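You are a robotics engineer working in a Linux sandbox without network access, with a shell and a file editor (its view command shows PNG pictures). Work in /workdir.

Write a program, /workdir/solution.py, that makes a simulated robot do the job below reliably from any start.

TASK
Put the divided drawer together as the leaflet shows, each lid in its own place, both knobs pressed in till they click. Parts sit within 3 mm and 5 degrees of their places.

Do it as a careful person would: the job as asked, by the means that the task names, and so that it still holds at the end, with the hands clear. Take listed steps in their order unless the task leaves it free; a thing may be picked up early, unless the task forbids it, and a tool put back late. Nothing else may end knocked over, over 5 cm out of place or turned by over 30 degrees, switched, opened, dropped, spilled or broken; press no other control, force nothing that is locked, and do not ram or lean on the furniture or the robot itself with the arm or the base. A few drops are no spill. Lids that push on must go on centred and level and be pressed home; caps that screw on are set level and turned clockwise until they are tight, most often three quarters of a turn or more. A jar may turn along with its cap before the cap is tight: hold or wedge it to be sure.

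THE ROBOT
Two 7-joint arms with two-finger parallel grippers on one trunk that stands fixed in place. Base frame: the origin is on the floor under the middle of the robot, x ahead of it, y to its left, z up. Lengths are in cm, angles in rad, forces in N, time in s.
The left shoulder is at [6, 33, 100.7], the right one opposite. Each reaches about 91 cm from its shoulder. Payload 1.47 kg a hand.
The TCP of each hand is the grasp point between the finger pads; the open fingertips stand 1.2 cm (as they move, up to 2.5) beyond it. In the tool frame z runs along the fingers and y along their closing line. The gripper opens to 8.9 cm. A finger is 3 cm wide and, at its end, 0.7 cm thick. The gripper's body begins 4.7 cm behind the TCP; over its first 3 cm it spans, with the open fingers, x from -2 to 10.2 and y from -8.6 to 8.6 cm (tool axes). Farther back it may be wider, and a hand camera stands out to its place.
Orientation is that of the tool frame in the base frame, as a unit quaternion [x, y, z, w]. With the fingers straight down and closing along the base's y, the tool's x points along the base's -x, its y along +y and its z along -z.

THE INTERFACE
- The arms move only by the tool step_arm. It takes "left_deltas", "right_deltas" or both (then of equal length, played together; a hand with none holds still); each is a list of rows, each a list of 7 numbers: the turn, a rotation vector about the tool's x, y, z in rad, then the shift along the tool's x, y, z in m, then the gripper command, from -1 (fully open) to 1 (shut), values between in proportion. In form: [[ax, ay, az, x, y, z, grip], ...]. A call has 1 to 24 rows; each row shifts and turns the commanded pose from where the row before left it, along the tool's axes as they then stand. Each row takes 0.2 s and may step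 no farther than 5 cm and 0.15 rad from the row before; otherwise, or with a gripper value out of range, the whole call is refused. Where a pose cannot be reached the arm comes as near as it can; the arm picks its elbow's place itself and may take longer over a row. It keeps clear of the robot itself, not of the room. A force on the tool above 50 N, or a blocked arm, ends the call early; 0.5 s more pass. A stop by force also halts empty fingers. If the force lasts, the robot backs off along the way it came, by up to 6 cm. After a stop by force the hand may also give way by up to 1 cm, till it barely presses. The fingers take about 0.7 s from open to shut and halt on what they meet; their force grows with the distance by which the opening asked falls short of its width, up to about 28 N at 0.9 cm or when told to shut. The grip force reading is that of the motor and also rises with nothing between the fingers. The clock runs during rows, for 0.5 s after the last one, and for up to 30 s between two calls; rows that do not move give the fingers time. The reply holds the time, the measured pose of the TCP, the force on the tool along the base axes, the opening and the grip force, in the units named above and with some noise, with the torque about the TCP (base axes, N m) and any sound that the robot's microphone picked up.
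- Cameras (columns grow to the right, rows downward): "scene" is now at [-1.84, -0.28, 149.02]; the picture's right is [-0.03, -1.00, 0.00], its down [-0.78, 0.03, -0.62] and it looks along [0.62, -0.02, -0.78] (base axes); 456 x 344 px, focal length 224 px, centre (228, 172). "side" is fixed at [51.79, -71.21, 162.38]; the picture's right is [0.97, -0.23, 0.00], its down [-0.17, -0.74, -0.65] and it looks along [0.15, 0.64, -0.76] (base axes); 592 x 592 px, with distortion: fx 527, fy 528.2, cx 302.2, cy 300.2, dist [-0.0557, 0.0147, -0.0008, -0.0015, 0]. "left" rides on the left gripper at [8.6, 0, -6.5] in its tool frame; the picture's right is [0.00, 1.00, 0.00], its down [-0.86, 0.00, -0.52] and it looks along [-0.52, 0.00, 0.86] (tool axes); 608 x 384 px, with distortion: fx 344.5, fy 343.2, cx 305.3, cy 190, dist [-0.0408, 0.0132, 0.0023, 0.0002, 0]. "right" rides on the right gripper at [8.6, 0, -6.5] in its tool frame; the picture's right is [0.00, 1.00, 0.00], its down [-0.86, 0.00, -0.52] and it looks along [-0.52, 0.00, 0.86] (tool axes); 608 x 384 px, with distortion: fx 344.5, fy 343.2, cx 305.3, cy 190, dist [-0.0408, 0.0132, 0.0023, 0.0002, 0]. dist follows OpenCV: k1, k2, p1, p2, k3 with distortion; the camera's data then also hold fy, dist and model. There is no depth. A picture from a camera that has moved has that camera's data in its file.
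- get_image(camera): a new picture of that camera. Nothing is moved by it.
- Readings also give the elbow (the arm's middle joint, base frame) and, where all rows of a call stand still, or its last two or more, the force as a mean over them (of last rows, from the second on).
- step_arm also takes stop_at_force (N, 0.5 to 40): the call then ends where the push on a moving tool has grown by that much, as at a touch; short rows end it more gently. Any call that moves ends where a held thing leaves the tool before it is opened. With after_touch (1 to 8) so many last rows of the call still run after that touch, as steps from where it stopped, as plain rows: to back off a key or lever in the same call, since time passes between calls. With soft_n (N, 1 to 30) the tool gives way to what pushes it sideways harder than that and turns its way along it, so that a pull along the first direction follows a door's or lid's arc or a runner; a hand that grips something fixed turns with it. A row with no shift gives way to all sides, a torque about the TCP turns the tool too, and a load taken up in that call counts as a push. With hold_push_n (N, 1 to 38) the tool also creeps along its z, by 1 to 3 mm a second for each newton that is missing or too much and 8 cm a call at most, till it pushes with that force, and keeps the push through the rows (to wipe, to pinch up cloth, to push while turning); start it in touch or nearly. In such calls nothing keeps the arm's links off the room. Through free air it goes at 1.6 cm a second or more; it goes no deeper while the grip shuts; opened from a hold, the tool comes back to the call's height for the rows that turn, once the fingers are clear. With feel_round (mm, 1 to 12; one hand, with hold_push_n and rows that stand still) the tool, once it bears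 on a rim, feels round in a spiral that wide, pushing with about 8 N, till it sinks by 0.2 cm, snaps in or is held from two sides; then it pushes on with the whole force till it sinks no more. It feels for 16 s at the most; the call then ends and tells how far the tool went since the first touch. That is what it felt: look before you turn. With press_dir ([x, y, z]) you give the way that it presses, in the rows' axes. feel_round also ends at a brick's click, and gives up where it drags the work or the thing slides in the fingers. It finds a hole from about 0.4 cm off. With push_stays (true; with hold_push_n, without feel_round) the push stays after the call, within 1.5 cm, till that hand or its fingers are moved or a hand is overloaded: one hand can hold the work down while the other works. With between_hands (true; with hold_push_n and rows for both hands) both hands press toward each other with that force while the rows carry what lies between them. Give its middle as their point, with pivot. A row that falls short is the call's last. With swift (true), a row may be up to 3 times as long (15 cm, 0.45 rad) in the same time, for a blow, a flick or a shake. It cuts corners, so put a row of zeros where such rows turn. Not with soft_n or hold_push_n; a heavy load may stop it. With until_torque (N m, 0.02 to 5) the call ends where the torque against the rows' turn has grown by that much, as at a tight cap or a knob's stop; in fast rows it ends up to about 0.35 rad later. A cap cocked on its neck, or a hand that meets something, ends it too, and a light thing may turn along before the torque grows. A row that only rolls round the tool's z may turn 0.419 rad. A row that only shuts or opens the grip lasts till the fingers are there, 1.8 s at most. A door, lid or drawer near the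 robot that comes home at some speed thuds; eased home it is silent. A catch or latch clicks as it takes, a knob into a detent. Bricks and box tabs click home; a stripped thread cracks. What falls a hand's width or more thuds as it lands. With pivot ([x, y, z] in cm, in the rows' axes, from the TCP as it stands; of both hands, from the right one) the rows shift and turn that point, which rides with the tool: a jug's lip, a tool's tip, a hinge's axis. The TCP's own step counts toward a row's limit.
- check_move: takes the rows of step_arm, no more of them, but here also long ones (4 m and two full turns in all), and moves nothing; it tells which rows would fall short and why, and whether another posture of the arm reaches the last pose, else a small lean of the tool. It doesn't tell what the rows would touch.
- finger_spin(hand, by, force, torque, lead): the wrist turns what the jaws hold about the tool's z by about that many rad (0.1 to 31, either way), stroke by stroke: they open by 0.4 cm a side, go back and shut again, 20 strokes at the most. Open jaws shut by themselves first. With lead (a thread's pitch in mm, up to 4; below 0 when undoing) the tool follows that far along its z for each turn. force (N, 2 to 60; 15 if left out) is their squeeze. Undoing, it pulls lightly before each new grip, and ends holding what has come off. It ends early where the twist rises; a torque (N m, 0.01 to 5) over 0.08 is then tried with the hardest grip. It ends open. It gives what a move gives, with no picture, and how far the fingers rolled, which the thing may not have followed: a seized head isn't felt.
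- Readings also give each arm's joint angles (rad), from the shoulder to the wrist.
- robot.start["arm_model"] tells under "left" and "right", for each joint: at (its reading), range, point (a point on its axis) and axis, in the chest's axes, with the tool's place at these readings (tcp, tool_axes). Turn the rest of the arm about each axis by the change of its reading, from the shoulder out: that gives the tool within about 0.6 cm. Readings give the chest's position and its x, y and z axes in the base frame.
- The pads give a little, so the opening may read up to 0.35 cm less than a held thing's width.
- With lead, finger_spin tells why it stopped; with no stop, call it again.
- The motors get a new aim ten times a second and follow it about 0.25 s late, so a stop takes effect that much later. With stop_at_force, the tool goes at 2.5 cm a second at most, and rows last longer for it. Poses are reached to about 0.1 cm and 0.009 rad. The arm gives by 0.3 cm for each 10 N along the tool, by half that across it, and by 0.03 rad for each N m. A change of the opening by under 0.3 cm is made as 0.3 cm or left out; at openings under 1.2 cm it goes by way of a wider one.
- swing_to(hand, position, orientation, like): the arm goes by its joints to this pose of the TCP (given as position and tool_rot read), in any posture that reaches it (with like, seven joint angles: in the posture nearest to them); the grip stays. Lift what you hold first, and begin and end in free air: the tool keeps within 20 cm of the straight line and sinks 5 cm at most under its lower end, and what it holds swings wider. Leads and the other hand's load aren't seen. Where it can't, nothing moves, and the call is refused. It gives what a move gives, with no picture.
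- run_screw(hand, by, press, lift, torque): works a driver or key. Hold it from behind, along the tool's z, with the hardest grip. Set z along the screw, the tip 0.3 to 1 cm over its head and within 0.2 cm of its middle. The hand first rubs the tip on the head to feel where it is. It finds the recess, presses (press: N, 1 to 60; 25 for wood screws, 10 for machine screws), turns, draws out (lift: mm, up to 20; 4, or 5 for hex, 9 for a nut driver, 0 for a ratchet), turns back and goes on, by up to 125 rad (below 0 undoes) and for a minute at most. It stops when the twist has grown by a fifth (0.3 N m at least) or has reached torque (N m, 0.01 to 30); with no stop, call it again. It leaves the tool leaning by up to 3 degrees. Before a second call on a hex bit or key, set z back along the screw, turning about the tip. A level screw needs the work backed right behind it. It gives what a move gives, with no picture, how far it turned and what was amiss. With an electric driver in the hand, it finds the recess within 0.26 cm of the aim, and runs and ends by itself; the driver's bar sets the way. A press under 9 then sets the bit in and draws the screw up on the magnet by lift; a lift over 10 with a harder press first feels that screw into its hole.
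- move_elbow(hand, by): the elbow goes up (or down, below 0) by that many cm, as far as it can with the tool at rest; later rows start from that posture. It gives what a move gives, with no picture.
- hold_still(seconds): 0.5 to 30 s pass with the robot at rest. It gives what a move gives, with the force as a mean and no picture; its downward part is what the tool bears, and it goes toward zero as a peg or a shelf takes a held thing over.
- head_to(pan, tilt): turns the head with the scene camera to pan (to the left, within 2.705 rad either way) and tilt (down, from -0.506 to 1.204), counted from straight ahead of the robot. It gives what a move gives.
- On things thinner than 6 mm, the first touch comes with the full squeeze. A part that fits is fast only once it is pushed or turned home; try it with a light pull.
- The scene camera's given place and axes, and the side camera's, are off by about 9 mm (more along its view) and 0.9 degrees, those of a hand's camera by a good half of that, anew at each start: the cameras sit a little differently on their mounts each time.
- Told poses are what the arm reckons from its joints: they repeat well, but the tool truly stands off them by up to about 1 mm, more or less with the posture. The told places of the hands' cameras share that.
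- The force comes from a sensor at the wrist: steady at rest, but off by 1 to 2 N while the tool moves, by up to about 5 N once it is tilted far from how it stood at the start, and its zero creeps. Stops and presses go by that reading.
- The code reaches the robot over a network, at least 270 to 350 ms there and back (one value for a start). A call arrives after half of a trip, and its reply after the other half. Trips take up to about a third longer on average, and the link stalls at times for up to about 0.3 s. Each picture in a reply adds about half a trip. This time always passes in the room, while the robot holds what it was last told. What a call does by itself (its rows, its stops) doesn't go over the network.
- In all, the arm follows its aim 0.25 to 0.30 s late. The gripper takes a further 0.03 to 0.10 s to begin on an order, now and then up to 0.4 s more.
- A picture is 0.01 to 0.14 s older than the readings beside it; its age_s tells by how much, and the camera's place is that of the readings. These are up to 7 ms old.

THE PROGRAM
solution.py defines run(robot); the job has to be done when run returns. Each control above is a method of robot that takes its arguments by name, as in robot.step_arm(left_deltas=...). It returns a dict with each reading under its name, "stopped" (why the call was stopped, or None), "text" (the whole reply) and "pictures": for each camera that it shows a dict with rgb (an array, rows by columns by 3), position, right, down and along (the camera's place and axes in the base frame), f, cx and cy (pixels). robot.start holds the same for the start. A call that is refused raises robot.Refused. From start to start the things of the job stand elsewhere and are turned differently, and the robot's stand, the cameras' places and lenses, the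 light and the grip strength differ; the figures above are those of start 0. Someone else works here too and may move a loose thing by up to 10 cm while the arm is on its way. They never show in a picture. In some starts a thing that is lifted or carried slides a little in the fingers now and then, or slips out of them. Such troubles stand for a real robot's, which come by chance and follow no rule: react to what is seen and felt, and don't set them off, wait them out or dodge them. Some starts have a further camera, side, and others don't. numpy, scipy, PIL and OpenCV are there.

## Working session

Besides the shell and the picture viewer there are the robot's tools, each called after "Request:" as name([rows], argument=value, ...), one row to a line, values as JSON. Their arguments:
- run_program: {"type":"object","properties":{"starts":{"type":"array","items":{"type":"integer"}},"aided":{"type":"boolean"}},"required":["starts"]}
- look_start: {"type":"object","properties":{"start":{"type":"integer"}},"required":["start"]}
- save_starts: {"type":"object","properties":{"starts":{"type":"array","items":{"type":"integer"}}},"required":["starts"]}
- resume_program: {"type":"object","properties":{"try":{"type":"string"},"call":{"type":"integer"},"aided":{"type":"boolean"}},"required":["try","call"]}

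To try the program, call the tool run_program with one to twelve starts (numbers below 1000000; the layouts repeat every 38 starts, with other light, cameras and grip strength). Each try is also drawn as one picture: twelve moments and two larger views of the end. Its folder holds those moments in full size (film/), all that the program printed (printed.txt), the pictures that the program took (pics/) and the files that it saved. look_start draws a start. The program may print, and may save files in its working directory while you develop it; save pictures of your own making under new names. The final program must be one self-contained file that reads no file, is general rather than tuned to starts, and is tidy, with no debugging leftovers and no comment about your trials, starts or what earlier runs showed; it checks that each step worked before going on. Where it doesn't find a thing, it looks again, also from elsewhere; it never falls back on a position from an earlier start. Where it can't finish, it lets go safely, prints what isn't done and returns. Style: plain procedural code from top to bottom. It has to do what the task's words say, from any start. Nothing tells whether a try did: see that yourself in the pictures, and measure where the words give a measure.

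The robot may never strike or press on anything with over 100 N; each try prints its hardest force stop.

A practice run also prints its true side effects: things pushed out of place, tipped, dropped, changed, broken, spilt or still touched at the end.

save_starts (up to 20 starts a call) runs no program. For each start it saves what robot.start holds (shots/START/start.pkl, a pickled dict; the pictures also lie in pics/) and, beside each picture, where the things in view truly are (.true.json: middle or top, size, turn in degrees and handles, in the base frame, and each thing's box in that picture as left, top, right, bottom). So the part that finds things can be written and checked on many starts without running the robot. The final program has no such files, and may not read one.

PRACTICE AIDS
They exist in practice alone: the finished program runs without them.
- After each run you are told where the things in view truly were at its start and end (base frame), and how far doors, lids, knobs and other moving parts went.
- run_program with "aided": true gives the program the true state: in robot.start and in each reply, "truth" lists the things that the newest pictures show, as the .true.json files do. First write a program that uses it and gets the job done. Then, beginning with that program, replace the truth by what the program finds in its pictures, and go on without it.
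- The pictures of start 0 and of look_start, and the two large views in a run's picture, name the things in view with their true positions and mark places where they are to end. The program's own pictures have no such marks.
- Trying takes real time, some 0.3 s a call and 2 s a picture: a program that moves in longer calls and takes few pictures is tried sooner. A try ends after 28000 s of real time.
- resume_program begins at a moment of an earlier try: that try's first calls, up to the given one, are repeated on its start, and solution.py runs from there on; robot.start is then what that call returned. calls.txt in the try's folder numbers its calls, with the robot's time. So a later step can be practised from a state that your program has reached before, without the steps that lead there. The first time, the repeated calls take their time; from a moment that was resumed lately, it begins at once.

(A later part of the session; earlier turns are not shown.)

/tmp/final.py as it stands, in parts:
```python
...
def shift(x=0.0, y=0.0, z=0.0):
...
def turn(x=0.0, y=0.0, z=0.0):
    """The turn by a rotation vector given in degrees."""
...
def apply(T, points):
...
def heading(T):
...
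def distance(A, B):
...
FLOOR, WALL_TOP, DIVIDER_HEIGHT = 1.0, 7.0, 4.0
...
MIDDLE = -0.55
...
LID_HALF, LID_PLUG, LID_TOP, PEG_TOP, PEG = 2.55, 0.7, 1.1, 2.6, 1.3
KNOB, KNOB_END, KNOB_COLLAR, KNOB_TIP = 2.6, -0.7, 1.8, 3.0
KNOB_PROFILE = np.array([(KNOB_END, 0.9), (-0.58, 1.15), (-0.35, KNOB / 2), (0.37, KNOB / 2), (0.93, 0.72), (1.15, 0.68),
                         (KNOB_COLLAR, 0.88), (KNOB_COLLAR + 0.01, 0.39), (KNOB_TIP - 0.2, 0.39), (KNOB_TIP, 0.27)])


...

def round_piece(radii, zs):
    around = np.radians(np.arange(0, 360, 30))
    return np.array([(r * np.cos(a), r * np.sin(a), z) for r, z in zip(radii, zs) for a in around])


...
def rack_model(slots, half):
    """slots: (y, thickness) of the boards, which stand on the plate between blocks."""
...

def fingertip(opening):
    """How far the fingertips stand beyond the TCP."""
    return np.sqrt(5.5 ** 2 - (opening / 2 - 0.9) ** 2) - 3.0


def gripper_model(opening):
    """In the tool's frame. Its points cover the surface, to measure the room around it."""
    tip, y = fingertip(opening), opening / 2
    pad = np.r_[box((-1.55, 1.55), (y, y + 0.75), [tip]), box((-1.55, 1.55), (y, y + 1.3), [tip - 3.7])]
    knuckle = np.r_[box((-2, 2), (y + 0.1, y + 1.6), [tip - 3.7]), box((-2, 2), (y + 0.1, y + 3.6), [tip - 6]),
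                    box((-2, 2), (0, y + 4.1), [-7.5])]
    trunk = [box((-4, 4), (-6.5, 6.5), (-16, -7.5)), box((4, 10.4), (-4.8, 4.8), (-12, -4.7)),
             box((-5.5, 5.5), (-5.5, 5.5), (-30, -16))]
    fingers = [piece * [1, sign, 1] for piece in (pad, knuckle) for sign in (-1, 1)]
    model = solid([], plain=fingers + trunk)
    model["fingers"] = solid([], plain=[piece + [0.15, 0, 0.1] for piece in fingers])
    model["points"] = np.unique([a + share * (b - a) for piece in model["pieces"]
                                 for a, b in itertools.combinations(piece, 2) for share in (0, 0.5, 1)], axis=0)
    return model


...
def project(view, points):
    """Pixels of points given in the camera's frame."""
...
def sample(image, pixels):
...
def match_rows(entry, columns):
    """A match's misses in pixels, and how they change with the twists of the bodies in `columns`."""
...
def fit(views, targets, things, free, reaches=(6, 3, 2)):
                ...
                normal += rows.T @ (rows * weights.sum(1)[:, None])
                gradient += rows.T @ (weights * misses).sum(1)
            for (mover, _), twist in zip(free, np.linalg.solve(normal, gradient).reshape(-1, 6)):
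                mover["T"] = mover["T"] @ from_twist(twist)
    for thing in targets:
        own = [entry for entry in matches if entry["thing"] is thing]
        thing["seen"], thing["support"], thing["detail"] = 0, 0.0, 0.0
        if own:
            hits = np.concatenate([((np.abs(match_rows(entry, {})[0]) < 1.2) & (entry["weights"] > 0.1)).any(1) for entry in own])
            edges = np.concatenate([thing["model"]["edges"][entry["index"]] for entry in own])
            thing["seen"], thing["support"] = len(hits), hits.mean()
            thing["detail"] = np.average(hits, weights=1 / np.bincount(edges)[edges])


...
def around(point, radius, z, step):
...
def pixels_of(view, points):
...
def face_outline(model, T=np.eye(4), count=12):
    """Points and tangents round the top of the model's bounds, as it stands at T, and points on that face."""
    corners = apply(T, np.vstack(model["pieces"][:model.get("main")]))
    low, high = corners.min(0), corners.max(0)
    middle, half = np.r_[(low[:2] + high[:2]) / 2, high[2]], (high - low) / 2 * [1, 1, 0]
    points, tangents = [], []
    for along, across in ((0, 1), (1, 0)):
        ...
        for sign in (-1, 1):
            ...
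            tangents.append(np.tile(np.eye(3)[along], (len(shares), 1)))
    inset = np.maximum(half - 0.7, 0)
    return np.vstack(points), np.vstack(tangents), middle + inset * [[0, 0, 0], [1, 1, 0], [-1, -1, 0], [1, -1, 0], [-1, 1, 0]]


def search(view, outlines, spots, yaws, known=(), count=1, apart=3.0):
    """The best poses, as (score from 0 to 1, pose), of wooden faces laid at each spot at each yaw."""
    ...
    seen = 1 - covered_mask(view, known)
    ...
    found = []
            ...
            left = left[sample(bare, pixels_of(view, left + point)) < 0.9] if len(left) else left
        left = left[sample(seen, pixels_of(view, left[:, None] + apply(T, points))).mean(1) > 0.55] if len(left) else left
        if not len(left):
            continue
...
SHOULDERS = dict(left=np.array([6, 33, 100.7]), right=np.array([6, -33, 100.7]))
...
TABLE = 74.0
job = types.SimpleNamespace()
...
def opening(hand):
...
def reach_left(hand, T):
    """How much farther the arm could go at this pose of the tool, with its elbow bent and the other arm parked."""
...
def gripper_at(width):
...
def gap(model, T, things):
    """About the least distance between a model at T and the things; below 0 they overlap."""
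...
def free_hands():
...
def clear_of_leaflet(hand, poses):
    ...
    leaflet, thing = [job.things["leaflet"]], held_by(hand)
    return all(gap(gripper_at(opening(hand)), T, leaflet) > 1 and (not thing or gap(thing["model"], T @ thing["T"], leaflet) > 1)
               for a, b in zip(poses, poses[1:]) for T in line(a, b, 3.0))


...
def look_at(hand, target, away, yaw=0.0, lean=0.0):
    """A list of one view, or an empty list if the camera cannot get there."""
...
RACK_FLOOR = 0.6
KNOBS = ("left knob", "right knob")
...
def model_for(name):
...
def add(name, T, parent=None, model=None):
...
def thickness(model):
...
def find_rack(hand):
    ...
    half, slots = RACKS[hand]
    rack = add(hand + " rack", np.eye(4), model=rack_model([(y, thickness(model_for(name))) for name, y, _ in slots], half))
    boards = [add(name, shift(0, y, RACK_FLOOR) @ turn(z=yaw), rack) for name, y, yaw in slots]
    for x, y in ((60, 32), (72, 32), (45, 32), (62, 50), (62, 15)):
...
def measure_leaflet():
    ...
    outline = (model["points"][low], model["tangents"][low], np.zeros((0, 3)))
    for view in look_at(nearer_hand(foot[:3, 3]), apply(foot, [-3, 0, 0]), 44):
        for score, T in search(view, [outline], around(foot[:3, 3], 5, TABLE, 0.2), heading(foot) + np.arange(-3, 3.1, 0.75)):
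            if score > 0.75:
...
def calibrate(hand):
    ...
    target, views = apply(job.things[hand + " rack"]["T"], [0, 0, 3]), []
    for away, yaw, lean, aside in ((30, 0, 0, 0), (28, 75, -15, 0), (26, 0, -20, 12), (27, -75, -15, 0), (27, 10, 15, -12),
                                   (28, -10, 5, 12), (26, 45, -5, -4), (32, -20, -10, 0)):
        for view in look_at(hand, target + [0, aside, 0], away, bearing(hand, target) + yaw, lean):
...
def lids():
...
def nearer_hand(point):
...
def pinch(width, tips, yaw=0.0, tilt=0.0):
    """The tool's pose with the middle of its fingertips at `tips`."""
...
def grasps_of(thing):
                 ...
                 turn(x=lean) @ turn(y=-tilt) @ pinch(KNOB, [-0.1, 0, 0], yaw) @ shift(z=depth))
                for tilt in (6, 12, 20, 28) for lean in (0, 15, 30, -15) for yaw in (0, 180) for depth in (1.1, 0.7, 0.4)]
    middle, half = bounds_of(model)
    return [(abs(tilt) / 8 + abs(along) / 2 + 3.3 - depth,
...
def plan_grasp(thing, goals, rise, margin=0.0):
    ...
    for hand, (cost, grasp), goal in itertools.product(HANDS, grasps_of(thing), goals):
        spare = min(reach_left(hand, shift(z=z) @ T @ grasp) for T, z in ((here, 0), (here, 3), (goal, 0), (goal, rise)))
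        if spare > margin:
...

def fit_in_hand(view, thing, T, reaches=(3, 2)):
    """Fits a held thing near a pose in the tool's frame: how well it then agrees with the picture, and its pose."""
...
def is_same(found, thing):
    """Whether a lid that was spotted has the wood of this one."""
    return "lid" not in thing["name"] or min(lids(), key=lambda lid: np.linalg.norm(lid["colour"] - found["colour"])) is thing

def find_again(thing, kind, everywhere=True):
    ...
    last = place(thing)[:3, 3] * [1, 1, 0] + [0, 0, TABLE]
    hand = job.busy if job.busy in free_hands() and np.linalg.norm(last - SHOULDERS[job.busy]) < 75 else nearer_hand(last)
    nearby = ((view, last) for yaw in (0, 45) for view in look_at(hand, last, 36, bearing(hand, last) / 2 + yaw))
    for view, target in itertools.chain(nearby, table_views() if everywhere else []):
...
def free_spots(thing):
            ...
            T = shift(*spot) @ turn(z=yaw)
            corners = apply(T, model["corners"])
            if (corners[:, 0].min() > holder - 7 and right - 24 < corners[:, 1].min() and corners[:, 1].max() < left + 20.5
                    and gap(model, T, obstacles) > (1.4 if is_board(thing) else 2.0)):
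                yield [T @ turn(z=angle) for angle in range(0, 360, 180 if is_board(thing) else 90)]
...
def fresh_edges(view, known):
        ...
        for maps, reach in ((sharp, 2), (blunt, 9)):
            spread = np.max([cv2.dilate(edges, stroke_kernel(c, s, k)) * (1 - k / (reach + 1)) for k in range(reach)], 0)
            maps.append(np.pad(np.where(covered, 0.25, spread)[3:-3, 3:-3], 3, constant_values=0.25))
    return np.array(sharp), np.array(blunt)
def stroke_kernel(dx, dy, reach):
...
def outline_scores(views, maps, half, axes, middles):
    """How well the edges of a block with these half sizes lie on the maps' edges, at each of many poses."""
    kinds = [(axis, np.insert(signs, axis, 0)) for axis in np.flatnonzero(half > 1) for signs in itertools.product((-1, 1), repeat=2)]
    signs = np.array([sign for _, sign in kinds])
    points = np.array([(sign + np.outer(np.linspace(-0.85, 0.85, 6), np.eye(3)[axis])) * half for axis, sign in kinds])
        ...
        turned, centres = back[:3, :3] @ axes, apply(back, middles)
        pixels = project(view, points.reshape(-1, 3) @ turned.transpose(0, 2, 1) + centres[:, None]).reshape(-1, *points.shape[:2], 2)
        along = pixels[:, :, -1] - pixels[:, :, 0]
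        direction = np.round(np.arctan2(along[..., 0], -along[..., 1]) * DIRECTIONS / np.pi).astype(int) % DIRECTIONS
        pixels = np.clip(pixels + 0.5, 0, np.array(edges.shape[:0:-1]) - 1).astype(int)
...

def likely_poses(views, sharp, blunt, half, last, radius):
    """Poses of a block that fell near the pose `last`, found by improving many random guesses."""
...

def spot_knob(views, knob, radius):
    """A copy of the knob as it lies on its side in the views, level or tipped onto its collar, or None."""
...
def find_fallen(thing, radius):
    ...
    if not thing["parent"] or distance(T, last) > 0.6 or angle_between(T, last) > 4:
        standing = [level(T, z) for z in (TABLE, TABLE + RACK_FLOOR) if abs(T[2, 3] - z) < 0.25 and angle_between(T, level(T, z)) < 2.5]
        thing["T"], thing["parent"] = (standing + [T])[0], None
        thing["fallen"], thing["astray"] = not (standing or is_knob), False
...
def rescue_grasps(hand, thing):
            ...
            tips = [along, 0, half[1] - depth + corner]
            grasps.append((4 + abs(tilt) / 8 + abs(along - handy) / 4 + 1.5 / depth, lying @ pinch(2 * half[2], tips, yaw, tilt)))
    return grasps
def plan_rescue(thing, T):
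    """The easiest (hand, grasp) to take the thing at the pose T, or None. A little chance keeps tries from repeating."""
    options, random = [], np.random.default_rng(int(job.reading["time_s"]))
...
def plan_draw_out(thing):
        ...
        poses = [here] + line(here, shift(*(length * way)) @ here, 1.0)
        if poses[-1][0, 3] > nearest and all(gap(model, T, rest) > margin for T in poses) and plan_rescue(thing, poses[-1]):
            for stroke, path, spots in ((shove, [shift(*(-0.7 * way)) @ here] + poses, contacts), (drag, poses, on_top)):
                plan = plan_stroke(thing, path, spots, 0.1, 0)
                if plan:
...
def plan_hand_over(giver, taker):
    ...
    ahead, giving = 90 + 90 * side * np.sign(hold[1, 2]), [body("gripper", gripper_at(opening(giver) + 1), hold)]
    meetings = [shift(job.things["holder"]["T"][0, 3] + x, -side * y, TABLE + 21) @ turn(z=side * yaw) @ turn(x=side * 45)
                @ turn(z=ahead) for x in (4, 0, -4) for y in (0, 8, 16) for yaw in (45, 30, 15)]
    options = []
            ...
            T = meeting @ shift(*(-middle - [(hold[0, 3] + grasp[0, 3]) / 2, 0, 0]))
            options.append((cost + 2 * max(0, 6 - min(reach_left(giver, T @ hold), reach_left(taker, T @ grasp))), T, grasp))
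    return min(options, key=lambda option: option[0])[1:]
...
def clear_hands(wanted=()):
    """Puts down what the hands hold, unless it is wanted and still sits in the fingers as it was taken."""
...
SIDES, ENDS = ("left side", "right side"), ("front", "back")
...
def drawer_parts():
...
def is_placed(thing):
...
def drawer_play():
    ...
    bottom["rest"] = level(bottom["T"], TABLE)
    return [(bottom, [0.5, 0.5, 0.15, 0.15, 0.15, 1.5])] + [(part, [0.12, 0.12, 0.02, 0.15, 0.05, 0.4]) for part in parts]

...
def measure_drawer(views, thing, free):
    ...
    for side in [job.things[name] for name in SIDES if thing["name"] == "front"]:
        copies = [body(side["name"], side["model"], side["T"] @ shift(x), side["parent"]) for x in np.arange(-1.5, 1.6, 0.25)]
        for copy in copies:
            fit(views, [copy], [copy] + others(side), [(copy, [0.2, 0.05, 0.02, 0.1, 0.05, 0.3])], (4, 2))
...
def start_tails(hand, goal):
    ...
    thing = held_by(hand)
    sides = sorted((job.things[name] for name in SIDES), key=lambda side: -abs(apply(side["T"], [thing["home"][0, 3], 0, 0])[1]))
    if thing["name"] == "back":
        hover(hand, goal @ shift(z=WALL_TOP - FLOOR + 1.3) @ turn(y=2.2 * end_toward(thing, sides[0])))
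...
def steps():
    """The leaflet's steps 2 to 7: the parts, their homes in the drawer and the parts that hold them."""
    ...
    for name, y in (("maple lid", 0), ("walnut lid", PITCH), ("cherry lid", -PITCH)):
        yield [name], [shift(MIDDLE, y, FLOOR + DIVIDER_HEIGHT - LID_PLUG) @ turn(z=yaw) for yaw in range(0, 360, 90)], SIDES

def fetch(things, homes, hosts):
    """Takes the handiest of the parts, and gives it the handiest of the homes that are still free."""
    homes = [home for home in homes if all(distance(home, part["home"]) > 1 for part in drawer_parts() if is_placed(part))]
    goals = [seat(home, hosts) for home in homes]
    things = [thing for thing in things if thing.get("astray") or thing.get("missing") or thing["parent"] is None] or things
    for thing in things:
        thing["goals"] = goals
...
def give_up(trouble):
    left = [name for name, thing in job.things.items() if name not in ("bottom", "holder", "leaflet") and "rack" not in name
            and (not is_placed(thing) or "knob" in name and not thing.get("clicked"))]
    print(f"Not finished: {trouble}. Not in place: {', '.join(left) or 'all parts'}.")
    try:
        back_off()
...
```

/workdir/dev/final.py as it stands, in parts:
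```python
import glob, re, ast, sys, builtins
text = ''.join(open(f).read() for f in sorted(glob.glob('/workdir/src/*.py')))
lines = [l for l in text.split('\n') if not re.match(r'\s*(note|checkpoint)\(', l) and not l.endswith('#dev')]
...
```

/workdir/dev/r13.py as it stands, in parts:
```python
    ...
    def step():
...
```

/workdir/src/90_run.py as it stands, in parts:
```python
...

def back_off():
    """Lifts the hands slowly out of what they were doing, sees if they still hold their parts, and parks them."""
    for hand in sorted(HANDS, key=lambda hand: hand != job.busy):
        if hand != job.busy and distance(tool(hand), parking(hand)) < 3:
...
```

```bash
cd /workdir; python3 - <<'E'
import glob,re
files={f:open(f).read() for f in glob.glob('src/*.py')}
def rep(a,b):
    hits=[f for f,s in files.items() if a in s]
    assert len(hits)==1 and files[hits[0]].count(a)==1,(a,hits)
    files[hits[0]]=files[hits[0]].replace(a,b)
def infunc(name,a,b):
    f=[f for f,s in files.items() if f'def {name}(' in s][0]; s=files[f]
    i=s.index(f'def {name}('); j=s.find('\n\n\n',i); j=len(s) if j<0 else j
    files[f]=s[:i]+re.sub(r'\b'+a+r'\b',b,s[i:j])+s[j:]
infunc('solid','around','circle'); infunc('round_piece','around','angles'); infunc('fingertip','opening','width')
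infunc('gripper_model','opening','width'); infunc('match','gap','apart'); infunc('fit_in_hand','play','spread')
infunc('likely_poses','steps','jumps'); infunc('spot_knob','steps','runs')
rep('''KNOB_PROFILE = np.array([(KNOB_END, 0.9), (-0.58, 1.15), (-0.35, KNOB / 2), (0.37, KNOB / 2), (0.93, 0.72), (1.15, 0.68),
                         (KNOB_COLLAR, 0.88), (KNOB_COLLAR + 0.01, 0.39), (KNOB_TIP - 0.2, 0.39), (KNOB_TIP, 0.27)])''',
'''KNOB_PROFILE = np.array([(KNOB_END, 0.9), (-0.58, 1.15), (-0.35, KNOB / 2), (0.37, KNOB / 2), (0.93, 0.72),
                         (1.15, 0.68), (KNOB_COLLAR, 0.88), (KNOB_COLLAR + 0.01, 0.39), (KNOB_TIP - 0.2, 0.39),
                         (KNOB_TIP, 0.27)])''')
rep('''            hits = np.concatenate([((np.abs(match_rows(entry, {})[0]) < 1.2) & (entry["weights"] > 0.1)).any(1) for entry in own])''',
'''            hits = np.concatenate([((np.abs(match_rows(entry, {})[0]) < 1.2) & (entry["weights"] > 0.1)).any(1)
                                   for entry in own])''')
rep('''    inset = np.maximum(half - 0.7, 0)
    return np.vstack(points), np.vstack(tangents), middle + inset * [[0, 0, 0], [1, 1, 0], [-1, -1, 0], [1, -1, 0], [-1, 1, 0]]''',
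'''    inside = middle + np.maximum(half - 0.7, 0) * [[0, 0, 0], [1, 1, 0], [-1, -1, 0], [1, -1, 0], [-1, 1, 0]]
    return np.vstack(points), np.vstack(tangents), inside''')
rep('''        left = left[sample(seen, pixels_of(view, left[:, None] + apply(T, points))).mean(1) > 0.55] if len(left) else left
''','''        if len(left):
            left = left[sample(seen, pixels_of(view, left[:, None] + apply(T, points))).mean(1) > 0.55]
''')
rep('''    return all(gap(gripper_at(opening(hand)), T, leaflet) > 1 and (not thing or gap(thing["model"], T @ thing["T"], leaflet) > 1)
''','''    return all(gap(gripper_at(opening(hand)), T, leaflet) > 1
               and (not thing or gap(thing["model"], T @ thing["T"], leaflet) > 1)
''')
rep('''    rack = add(hand + " rack", np.eye(4), model=rack_model([(y, thickness(model_for(name))) for name, y, _ in slots], half))
''','''    model = rack_model([(y, thickness(model_for(name))) for name, y, _ in slots], half)
    rack = add(hand + " rack", np.eye(4), model=model)
''')
rep('''    for view in look_at(nearer_hand(foot[:3, 3]), apply(foot, [-3, 0, 0]), 44):
        for score, T in search(view, [outline], around(foot[:3, 3], 5, TABLE, 0.2), heading(foot) + np.arange(-3, 3.1, 0.75)):''',
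'''    spots, yaws = around(foot[:3, 3], 5, TABLE, 0.2), heading(foot) + np.arange(-3, 3.1, 0.75)
    for view in look_at(nearer_hand(foot[:3, 3]), apply(foot, [-3, 0, 0]), 44):
        for score, T in search(view, [outline], spots, yaws):''')
rep('''(27, -75, -15, 0), (27, 10, 15, -12),
                                   (28, -10, 5, 12),''','''(27, -75, -15, 0),
                                   (27, 10, 15, -12), (28, -10, 5, 12),''')
rep('''for lean in (0, 15, 30, -15) for yaw in (0, 180) for depth in (1.1, 0.7, 0.4)]''','''for lean in (0, 15, 30, -15)
                for yaw in (0, 180) for depth in (1.1, 0.7, 0.4)]''')
rep('''        spare = min(reach_left(hand, shift(z=z) @ T @ grasp) for T, z in ((here, 0), (here, 3), (goal, 0), (goal, rise)))''',
'''        spare = min(reach_left(hand, T @ grasp) for T in (here, shift(z=3) @ here, goal, shift(z=rise) @ goal))''')
rep('''    return "lid" not in thing["name"] or min(lids(), key=lambda lid: np.linalg.norm(lid["colour"] - found["colour"])) is thing''',
'''    return "lid" not in thing["name"] or thing is min(
        lids(), key=lambda lid: np.linalg.norm(lid["colour"] - found["colour"]))''')
rep('''    hand = job.busy if job.busy in free_hands() and np.linalg.norm(last - SHOULDERS[job.busy]) < 75 else nearer_hand(last)
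''','''    at_hand = job.busy in free_hands() and np.linalg.norm(last - SHOULDERS[job.busy]) < 75
    hand = job.busy if at_hand else nearer_hand(last)
''')
rep('''            corners = apply(T, model["corners"])
            if (corners[:, 0].min() > holder - 7 and right - 24 < corners[:, 1].min() and corners[:, 1].max() < left + 20.5
''','''            xs, ys, _ = apply(T, model["corners"]).T
            if (xs.min() > holder - 7 and right - 24 < ys.min() and ys.max() < left + 20.5
''')
rep('''            spread = np.max([cv2.dilate(edges, stroke_kernel(c, s, k)) * (1 - k / (reach + 1)) for k in range(reach)], 0)
            maps.append(np.pad(np.where(covered, 0.25, spread)[3:-3, 3:-3], 3, constant_values=0.25))''',
'''            spread = [cv2.dilate(edges, stroke_kernel(c, s, k)) * (1 - k / (reach + 1)) for k in range(reach)]
            maps.append(np.pad(np.where(covered, 0.25, np.max(spread, 0))[3:-3, 3:-3], 3, constant_values=0.25))''')
rep('''for axis in np.flatnonzero(half > 1) for signs in itertools.product((-1, 1), repeat=2)]''','''for axis in np.flatnonzero(half > 1)
             for signs in itertools.product((-1, 1), repeat=2)]''')
rep('''        pixels = project(view, points.reshape(-1, 3) @ turned.transpose(0, 2, 1) + centres[:, None]).reshape(-1, *points.shape[:2], 2)
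''','''        pixels = project(view, points.reshape(-1, 3) @ turned.transpose(0, 2, 1) + centres[:, None])
        pixels = pixels.reshape(-1, *points.shape[:2], 2)
''')
rep('''            jumps = pace * random.standard_t(3, guesses.shape) * [3, 0.6, 1, 2, 5, 14] * (random.random(guesses.shape) < 0.4)
''','''            jumps = pace * random.standard_t(3, guesses.shape) * [3, 0.6, 1, 2, 5, 14]
            jumps *= random.random(guesses.shape) < 0.4
''')
rep('''for z in (TABLE, TABLE + RACK_FLOOR) if abs(T[2, 3] - z)''','''for z in (TABLE, TABLE + RACK_FLOOR)
                    if abs(T[2, 3] - z)''')
rep('''            grasps.append((4 + abs(tilt) / 8 + abs(along - handy) / 4 + 1.5 / depth, lying @ pinch(2 * half[2], tips, yaw, tilt)))''',
'''            cost = 4 + abs(tilt) / 8 + abs(along - handy) / 4 + 1.5 / depth
            grasps.append((cost, lying @ pinch(2 * half[2], tips, yaw, tilt)))''')
rep('''or None. A little chance keeps tries from repeating."""''','''or None. Some chance keeps tries from repeating."""''')
rep('''        if poses[-1][0, 3] > nearest and all(gap(model, T, rest) > margin for T in poses) and plan_rescue(thing, poses[-1]):
            for stroke, path, spots in ((shove, [shift(*(-0.7 * way)) @ here] + poses, contacts), (drag, poses, on_top)):
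''','''        clear = poses[-1][0, 3] > nearest and all(gap(model, T, rest) > margin for T in poses)
        if clear and plan_rescue(thing, poses[-1]):
            run_up = [shift(*(-0.7 * way)) @ here]
            for stroke, path, spots in ((shove, run_up + poses, contacts), (drag, poses, on_top)):
''')
rep('''@ turn(z=side * yaw) @ turn(x=side * 45)
                @ turn(z=ahead) for x''','''@ turn(z=side * yaw)
                @ turn(x=side * 45) @ turn(z=ahead) for x''')
rep('''            options.append((cost + 2 * max(0, 6 - min(reach_left(giver, T @ hold), reach_left(taker, T @ grasp))), T, grasp))''',
'''            spare = min(reach_left(giver, T @ hold), reach_left(taker, T @ grasp))
            options.append((cost + 2 * max(0, 6 - spare), T, grasp))''')
rep('''    return [(bottom, [0.5, 0.5, 0.15, 0.15, 0.15, 1.5])] + [(part, [0.12, 0.12, 0.02, 0.15, 0.05, 0.4]) for part in parts]''',
'''    joints = [(part, [0.12, 0.12, 0.02, 0.15, 0.05, 0.4]) for part in parts]
    return [(bottom, [0.5, 0.5, 0.15, 0.15, 0.15, 1.5])] + joints''')
rep('''side["parent"]) for x in np.arange(-1.5, 1.6, 0.25)]''','''side["parent"])
                  for x in np.arange(-1.5, 1.6, 0.25)]''')
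rep('''for name in SIDES), key=lambda side: -abs(''','''for name in SIDES),
                   key=lambda side: -abs(''')
rep('''        yield [name], [shift(MIDDLE, y, FLOOR + DIVIDER_HEIGHT - LID_PLUG) @ turn(z=yaw) for yaw in range(0, 360, 90)], SIDES''',
'''        cell = shift(MIDDLE, y, FLOOR + DIVIDER_HEIGHT - LID_PLUG)
        yield [name], [cell @ turn(z=yaw) for yaw in range(0, 360, 90)], SIDES''')
rep('''    homes = [home for home in homes if all(distance(home, part["home"]) > 1 for part in drawer_parts() if is_placed(part))]
''','''    taken = [part["home"] for part in drawer_parts() if is_placed(part)]
    homes = [home for home in homes if all(distance(home, other) > 1 for other in taken)]
''')
rep('''    things = [thing for thing in things if thing.get("astray") or thing.get("missing") or thing["parent"] is None] or things
''','''    strays = [thing for thing in things if thing.get("astray") or thing.get("missing") or thing["parent"] is None]
    things = strays or things
''')
rep('''    left = [name for name, thing in job.things.items() if name not in ("bottom", "holder", "leaflet") and "rack" not in name
            and (not is_placed(thing) or "knob" in name and not thing.get("clicked"))]
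    print(f"Not finished: {trouble}. Not in place: {', '.join(left) or 'all parts'}.")
''','''    """Tells what is not done, puts down what the hands hold and parks them."""
    names = [name for step in steps() for name in step[0]] + list(KNOBS)
    done = [name for name, thing in job.things.items() if is_placed(thing) and (name not in KNOBS or "clicked" in thing)]
    print(f"Not finished: {trouble}. Not in place: {', '.join(name for name in names if name not in done) or 'nothing'}.")
''')
for f,s in files.items(): open(f,'w').write(s)
E
python3 dev/final.py /tmp/final.py; awk 'length>120 {print FNR": "$0}' /tmp/final.py
```

```text
unused globals ['run']
shadows in rotation {'k'}
shadows in match {'k'}
shadows in match_rows {'k'}
shadows in fit {'k'}
shadows in search {'k'}
shadows in line {'k'}
UNDEFINED in move {'pace', 'rest'}
UNDEFINED in nudge {'pace', 'rest'}
shadows in fresh_edges {'k'}
shadows in stroke_kernel {'k'}
shadows in likely_poses {'k'}
shadows in steps {'k'}
2446 lines; longest 122 ; over 125: 0 ; over 120: 2
2393:     done = [name for name, thing in job.things.items() if is_placed(thing) and (name not in KNOBS or "clicked" in thing)]
2394:     print(f"Not finished: {trouble}. Not in place: {', '.join(name for name in names if name not in done) or 'nothing'}.")
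```

```bash
cd /workdir; python3 - <<'E'
f='src/90_run.py'; s=open(f).read()
a=s[s.index('    names = [name for step in steps()'):s.index('    try:\n        back_off()\n        clear_hands()')]
s=s.replace(a,'''    names = [name for step in steps() for name in step[0]] + list(KNOBS)
    done = [name for name, part in job.things.items() if is_placed(part) and (name not in KNOBS or "clicked" in part)]
    print(f"Not finished: {trouble}. Not in place:", ", ".join(name for name in names if name not in done) or "nothing")
''')
open(f,'w').write(s)
E
dev/build.sh dev/r0.py; timeout 200 python3 dev/t9.py 0 5 16 20; python3 dev/final.py | tail -1; grep -n "note(\|DEV\|checkpoint\|tw(\|time\b" solution.py | head; cp solution.py /tmp/final_043.py; cp -r src /tmp/src_043
```

```text
UNDEFINED k in top
smoke ok
0 2s ls:l0 rs:r1 bb:l1 ff:l1 l1:l1 l2:l1 s1:r4 s2:r3 s3:r1 s4:r0 ml:r2 wl:r4 cl:r8 lk:r1 rk:r1
5 5s ls:l0 rs:r1 bb:l1 ff:l1 l1:l1 l2:l1 ASIDEsho:r(42,-15,90)c1.6 s1:l4 s2:r4 s3:r3 s4:r1 ml:r3 wl:l3 cl:l2 lk:l1 rk:r1
16 8s ls:l0 rs:r2 bb:l1 ff:l1 l1:l1 l2:l1 ASIDEsho:l(37,36,90)c6.1 s1:l1 ASIDEsho:r(42,-15,90)c1.6 s2:l2 s3:r4 s4:r3 ml:r5 wl:r6 cl:l2 lk:l1 rk:l1
20 4s ls:l0 rs:r0 bb:l1 ff:l0 l1:l0 l2:l0 s1:l0 s2:r0 s3:r0 s4:r0 ml:r0 wl:r0 cl:r0 lk:r1 rk:r2
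2446 lines; longest 120 ; over 125: 0 ; over 120: 0
1097:    """Looks over the table, a part at a time: yields each view and the point that it is aimed at."""
```

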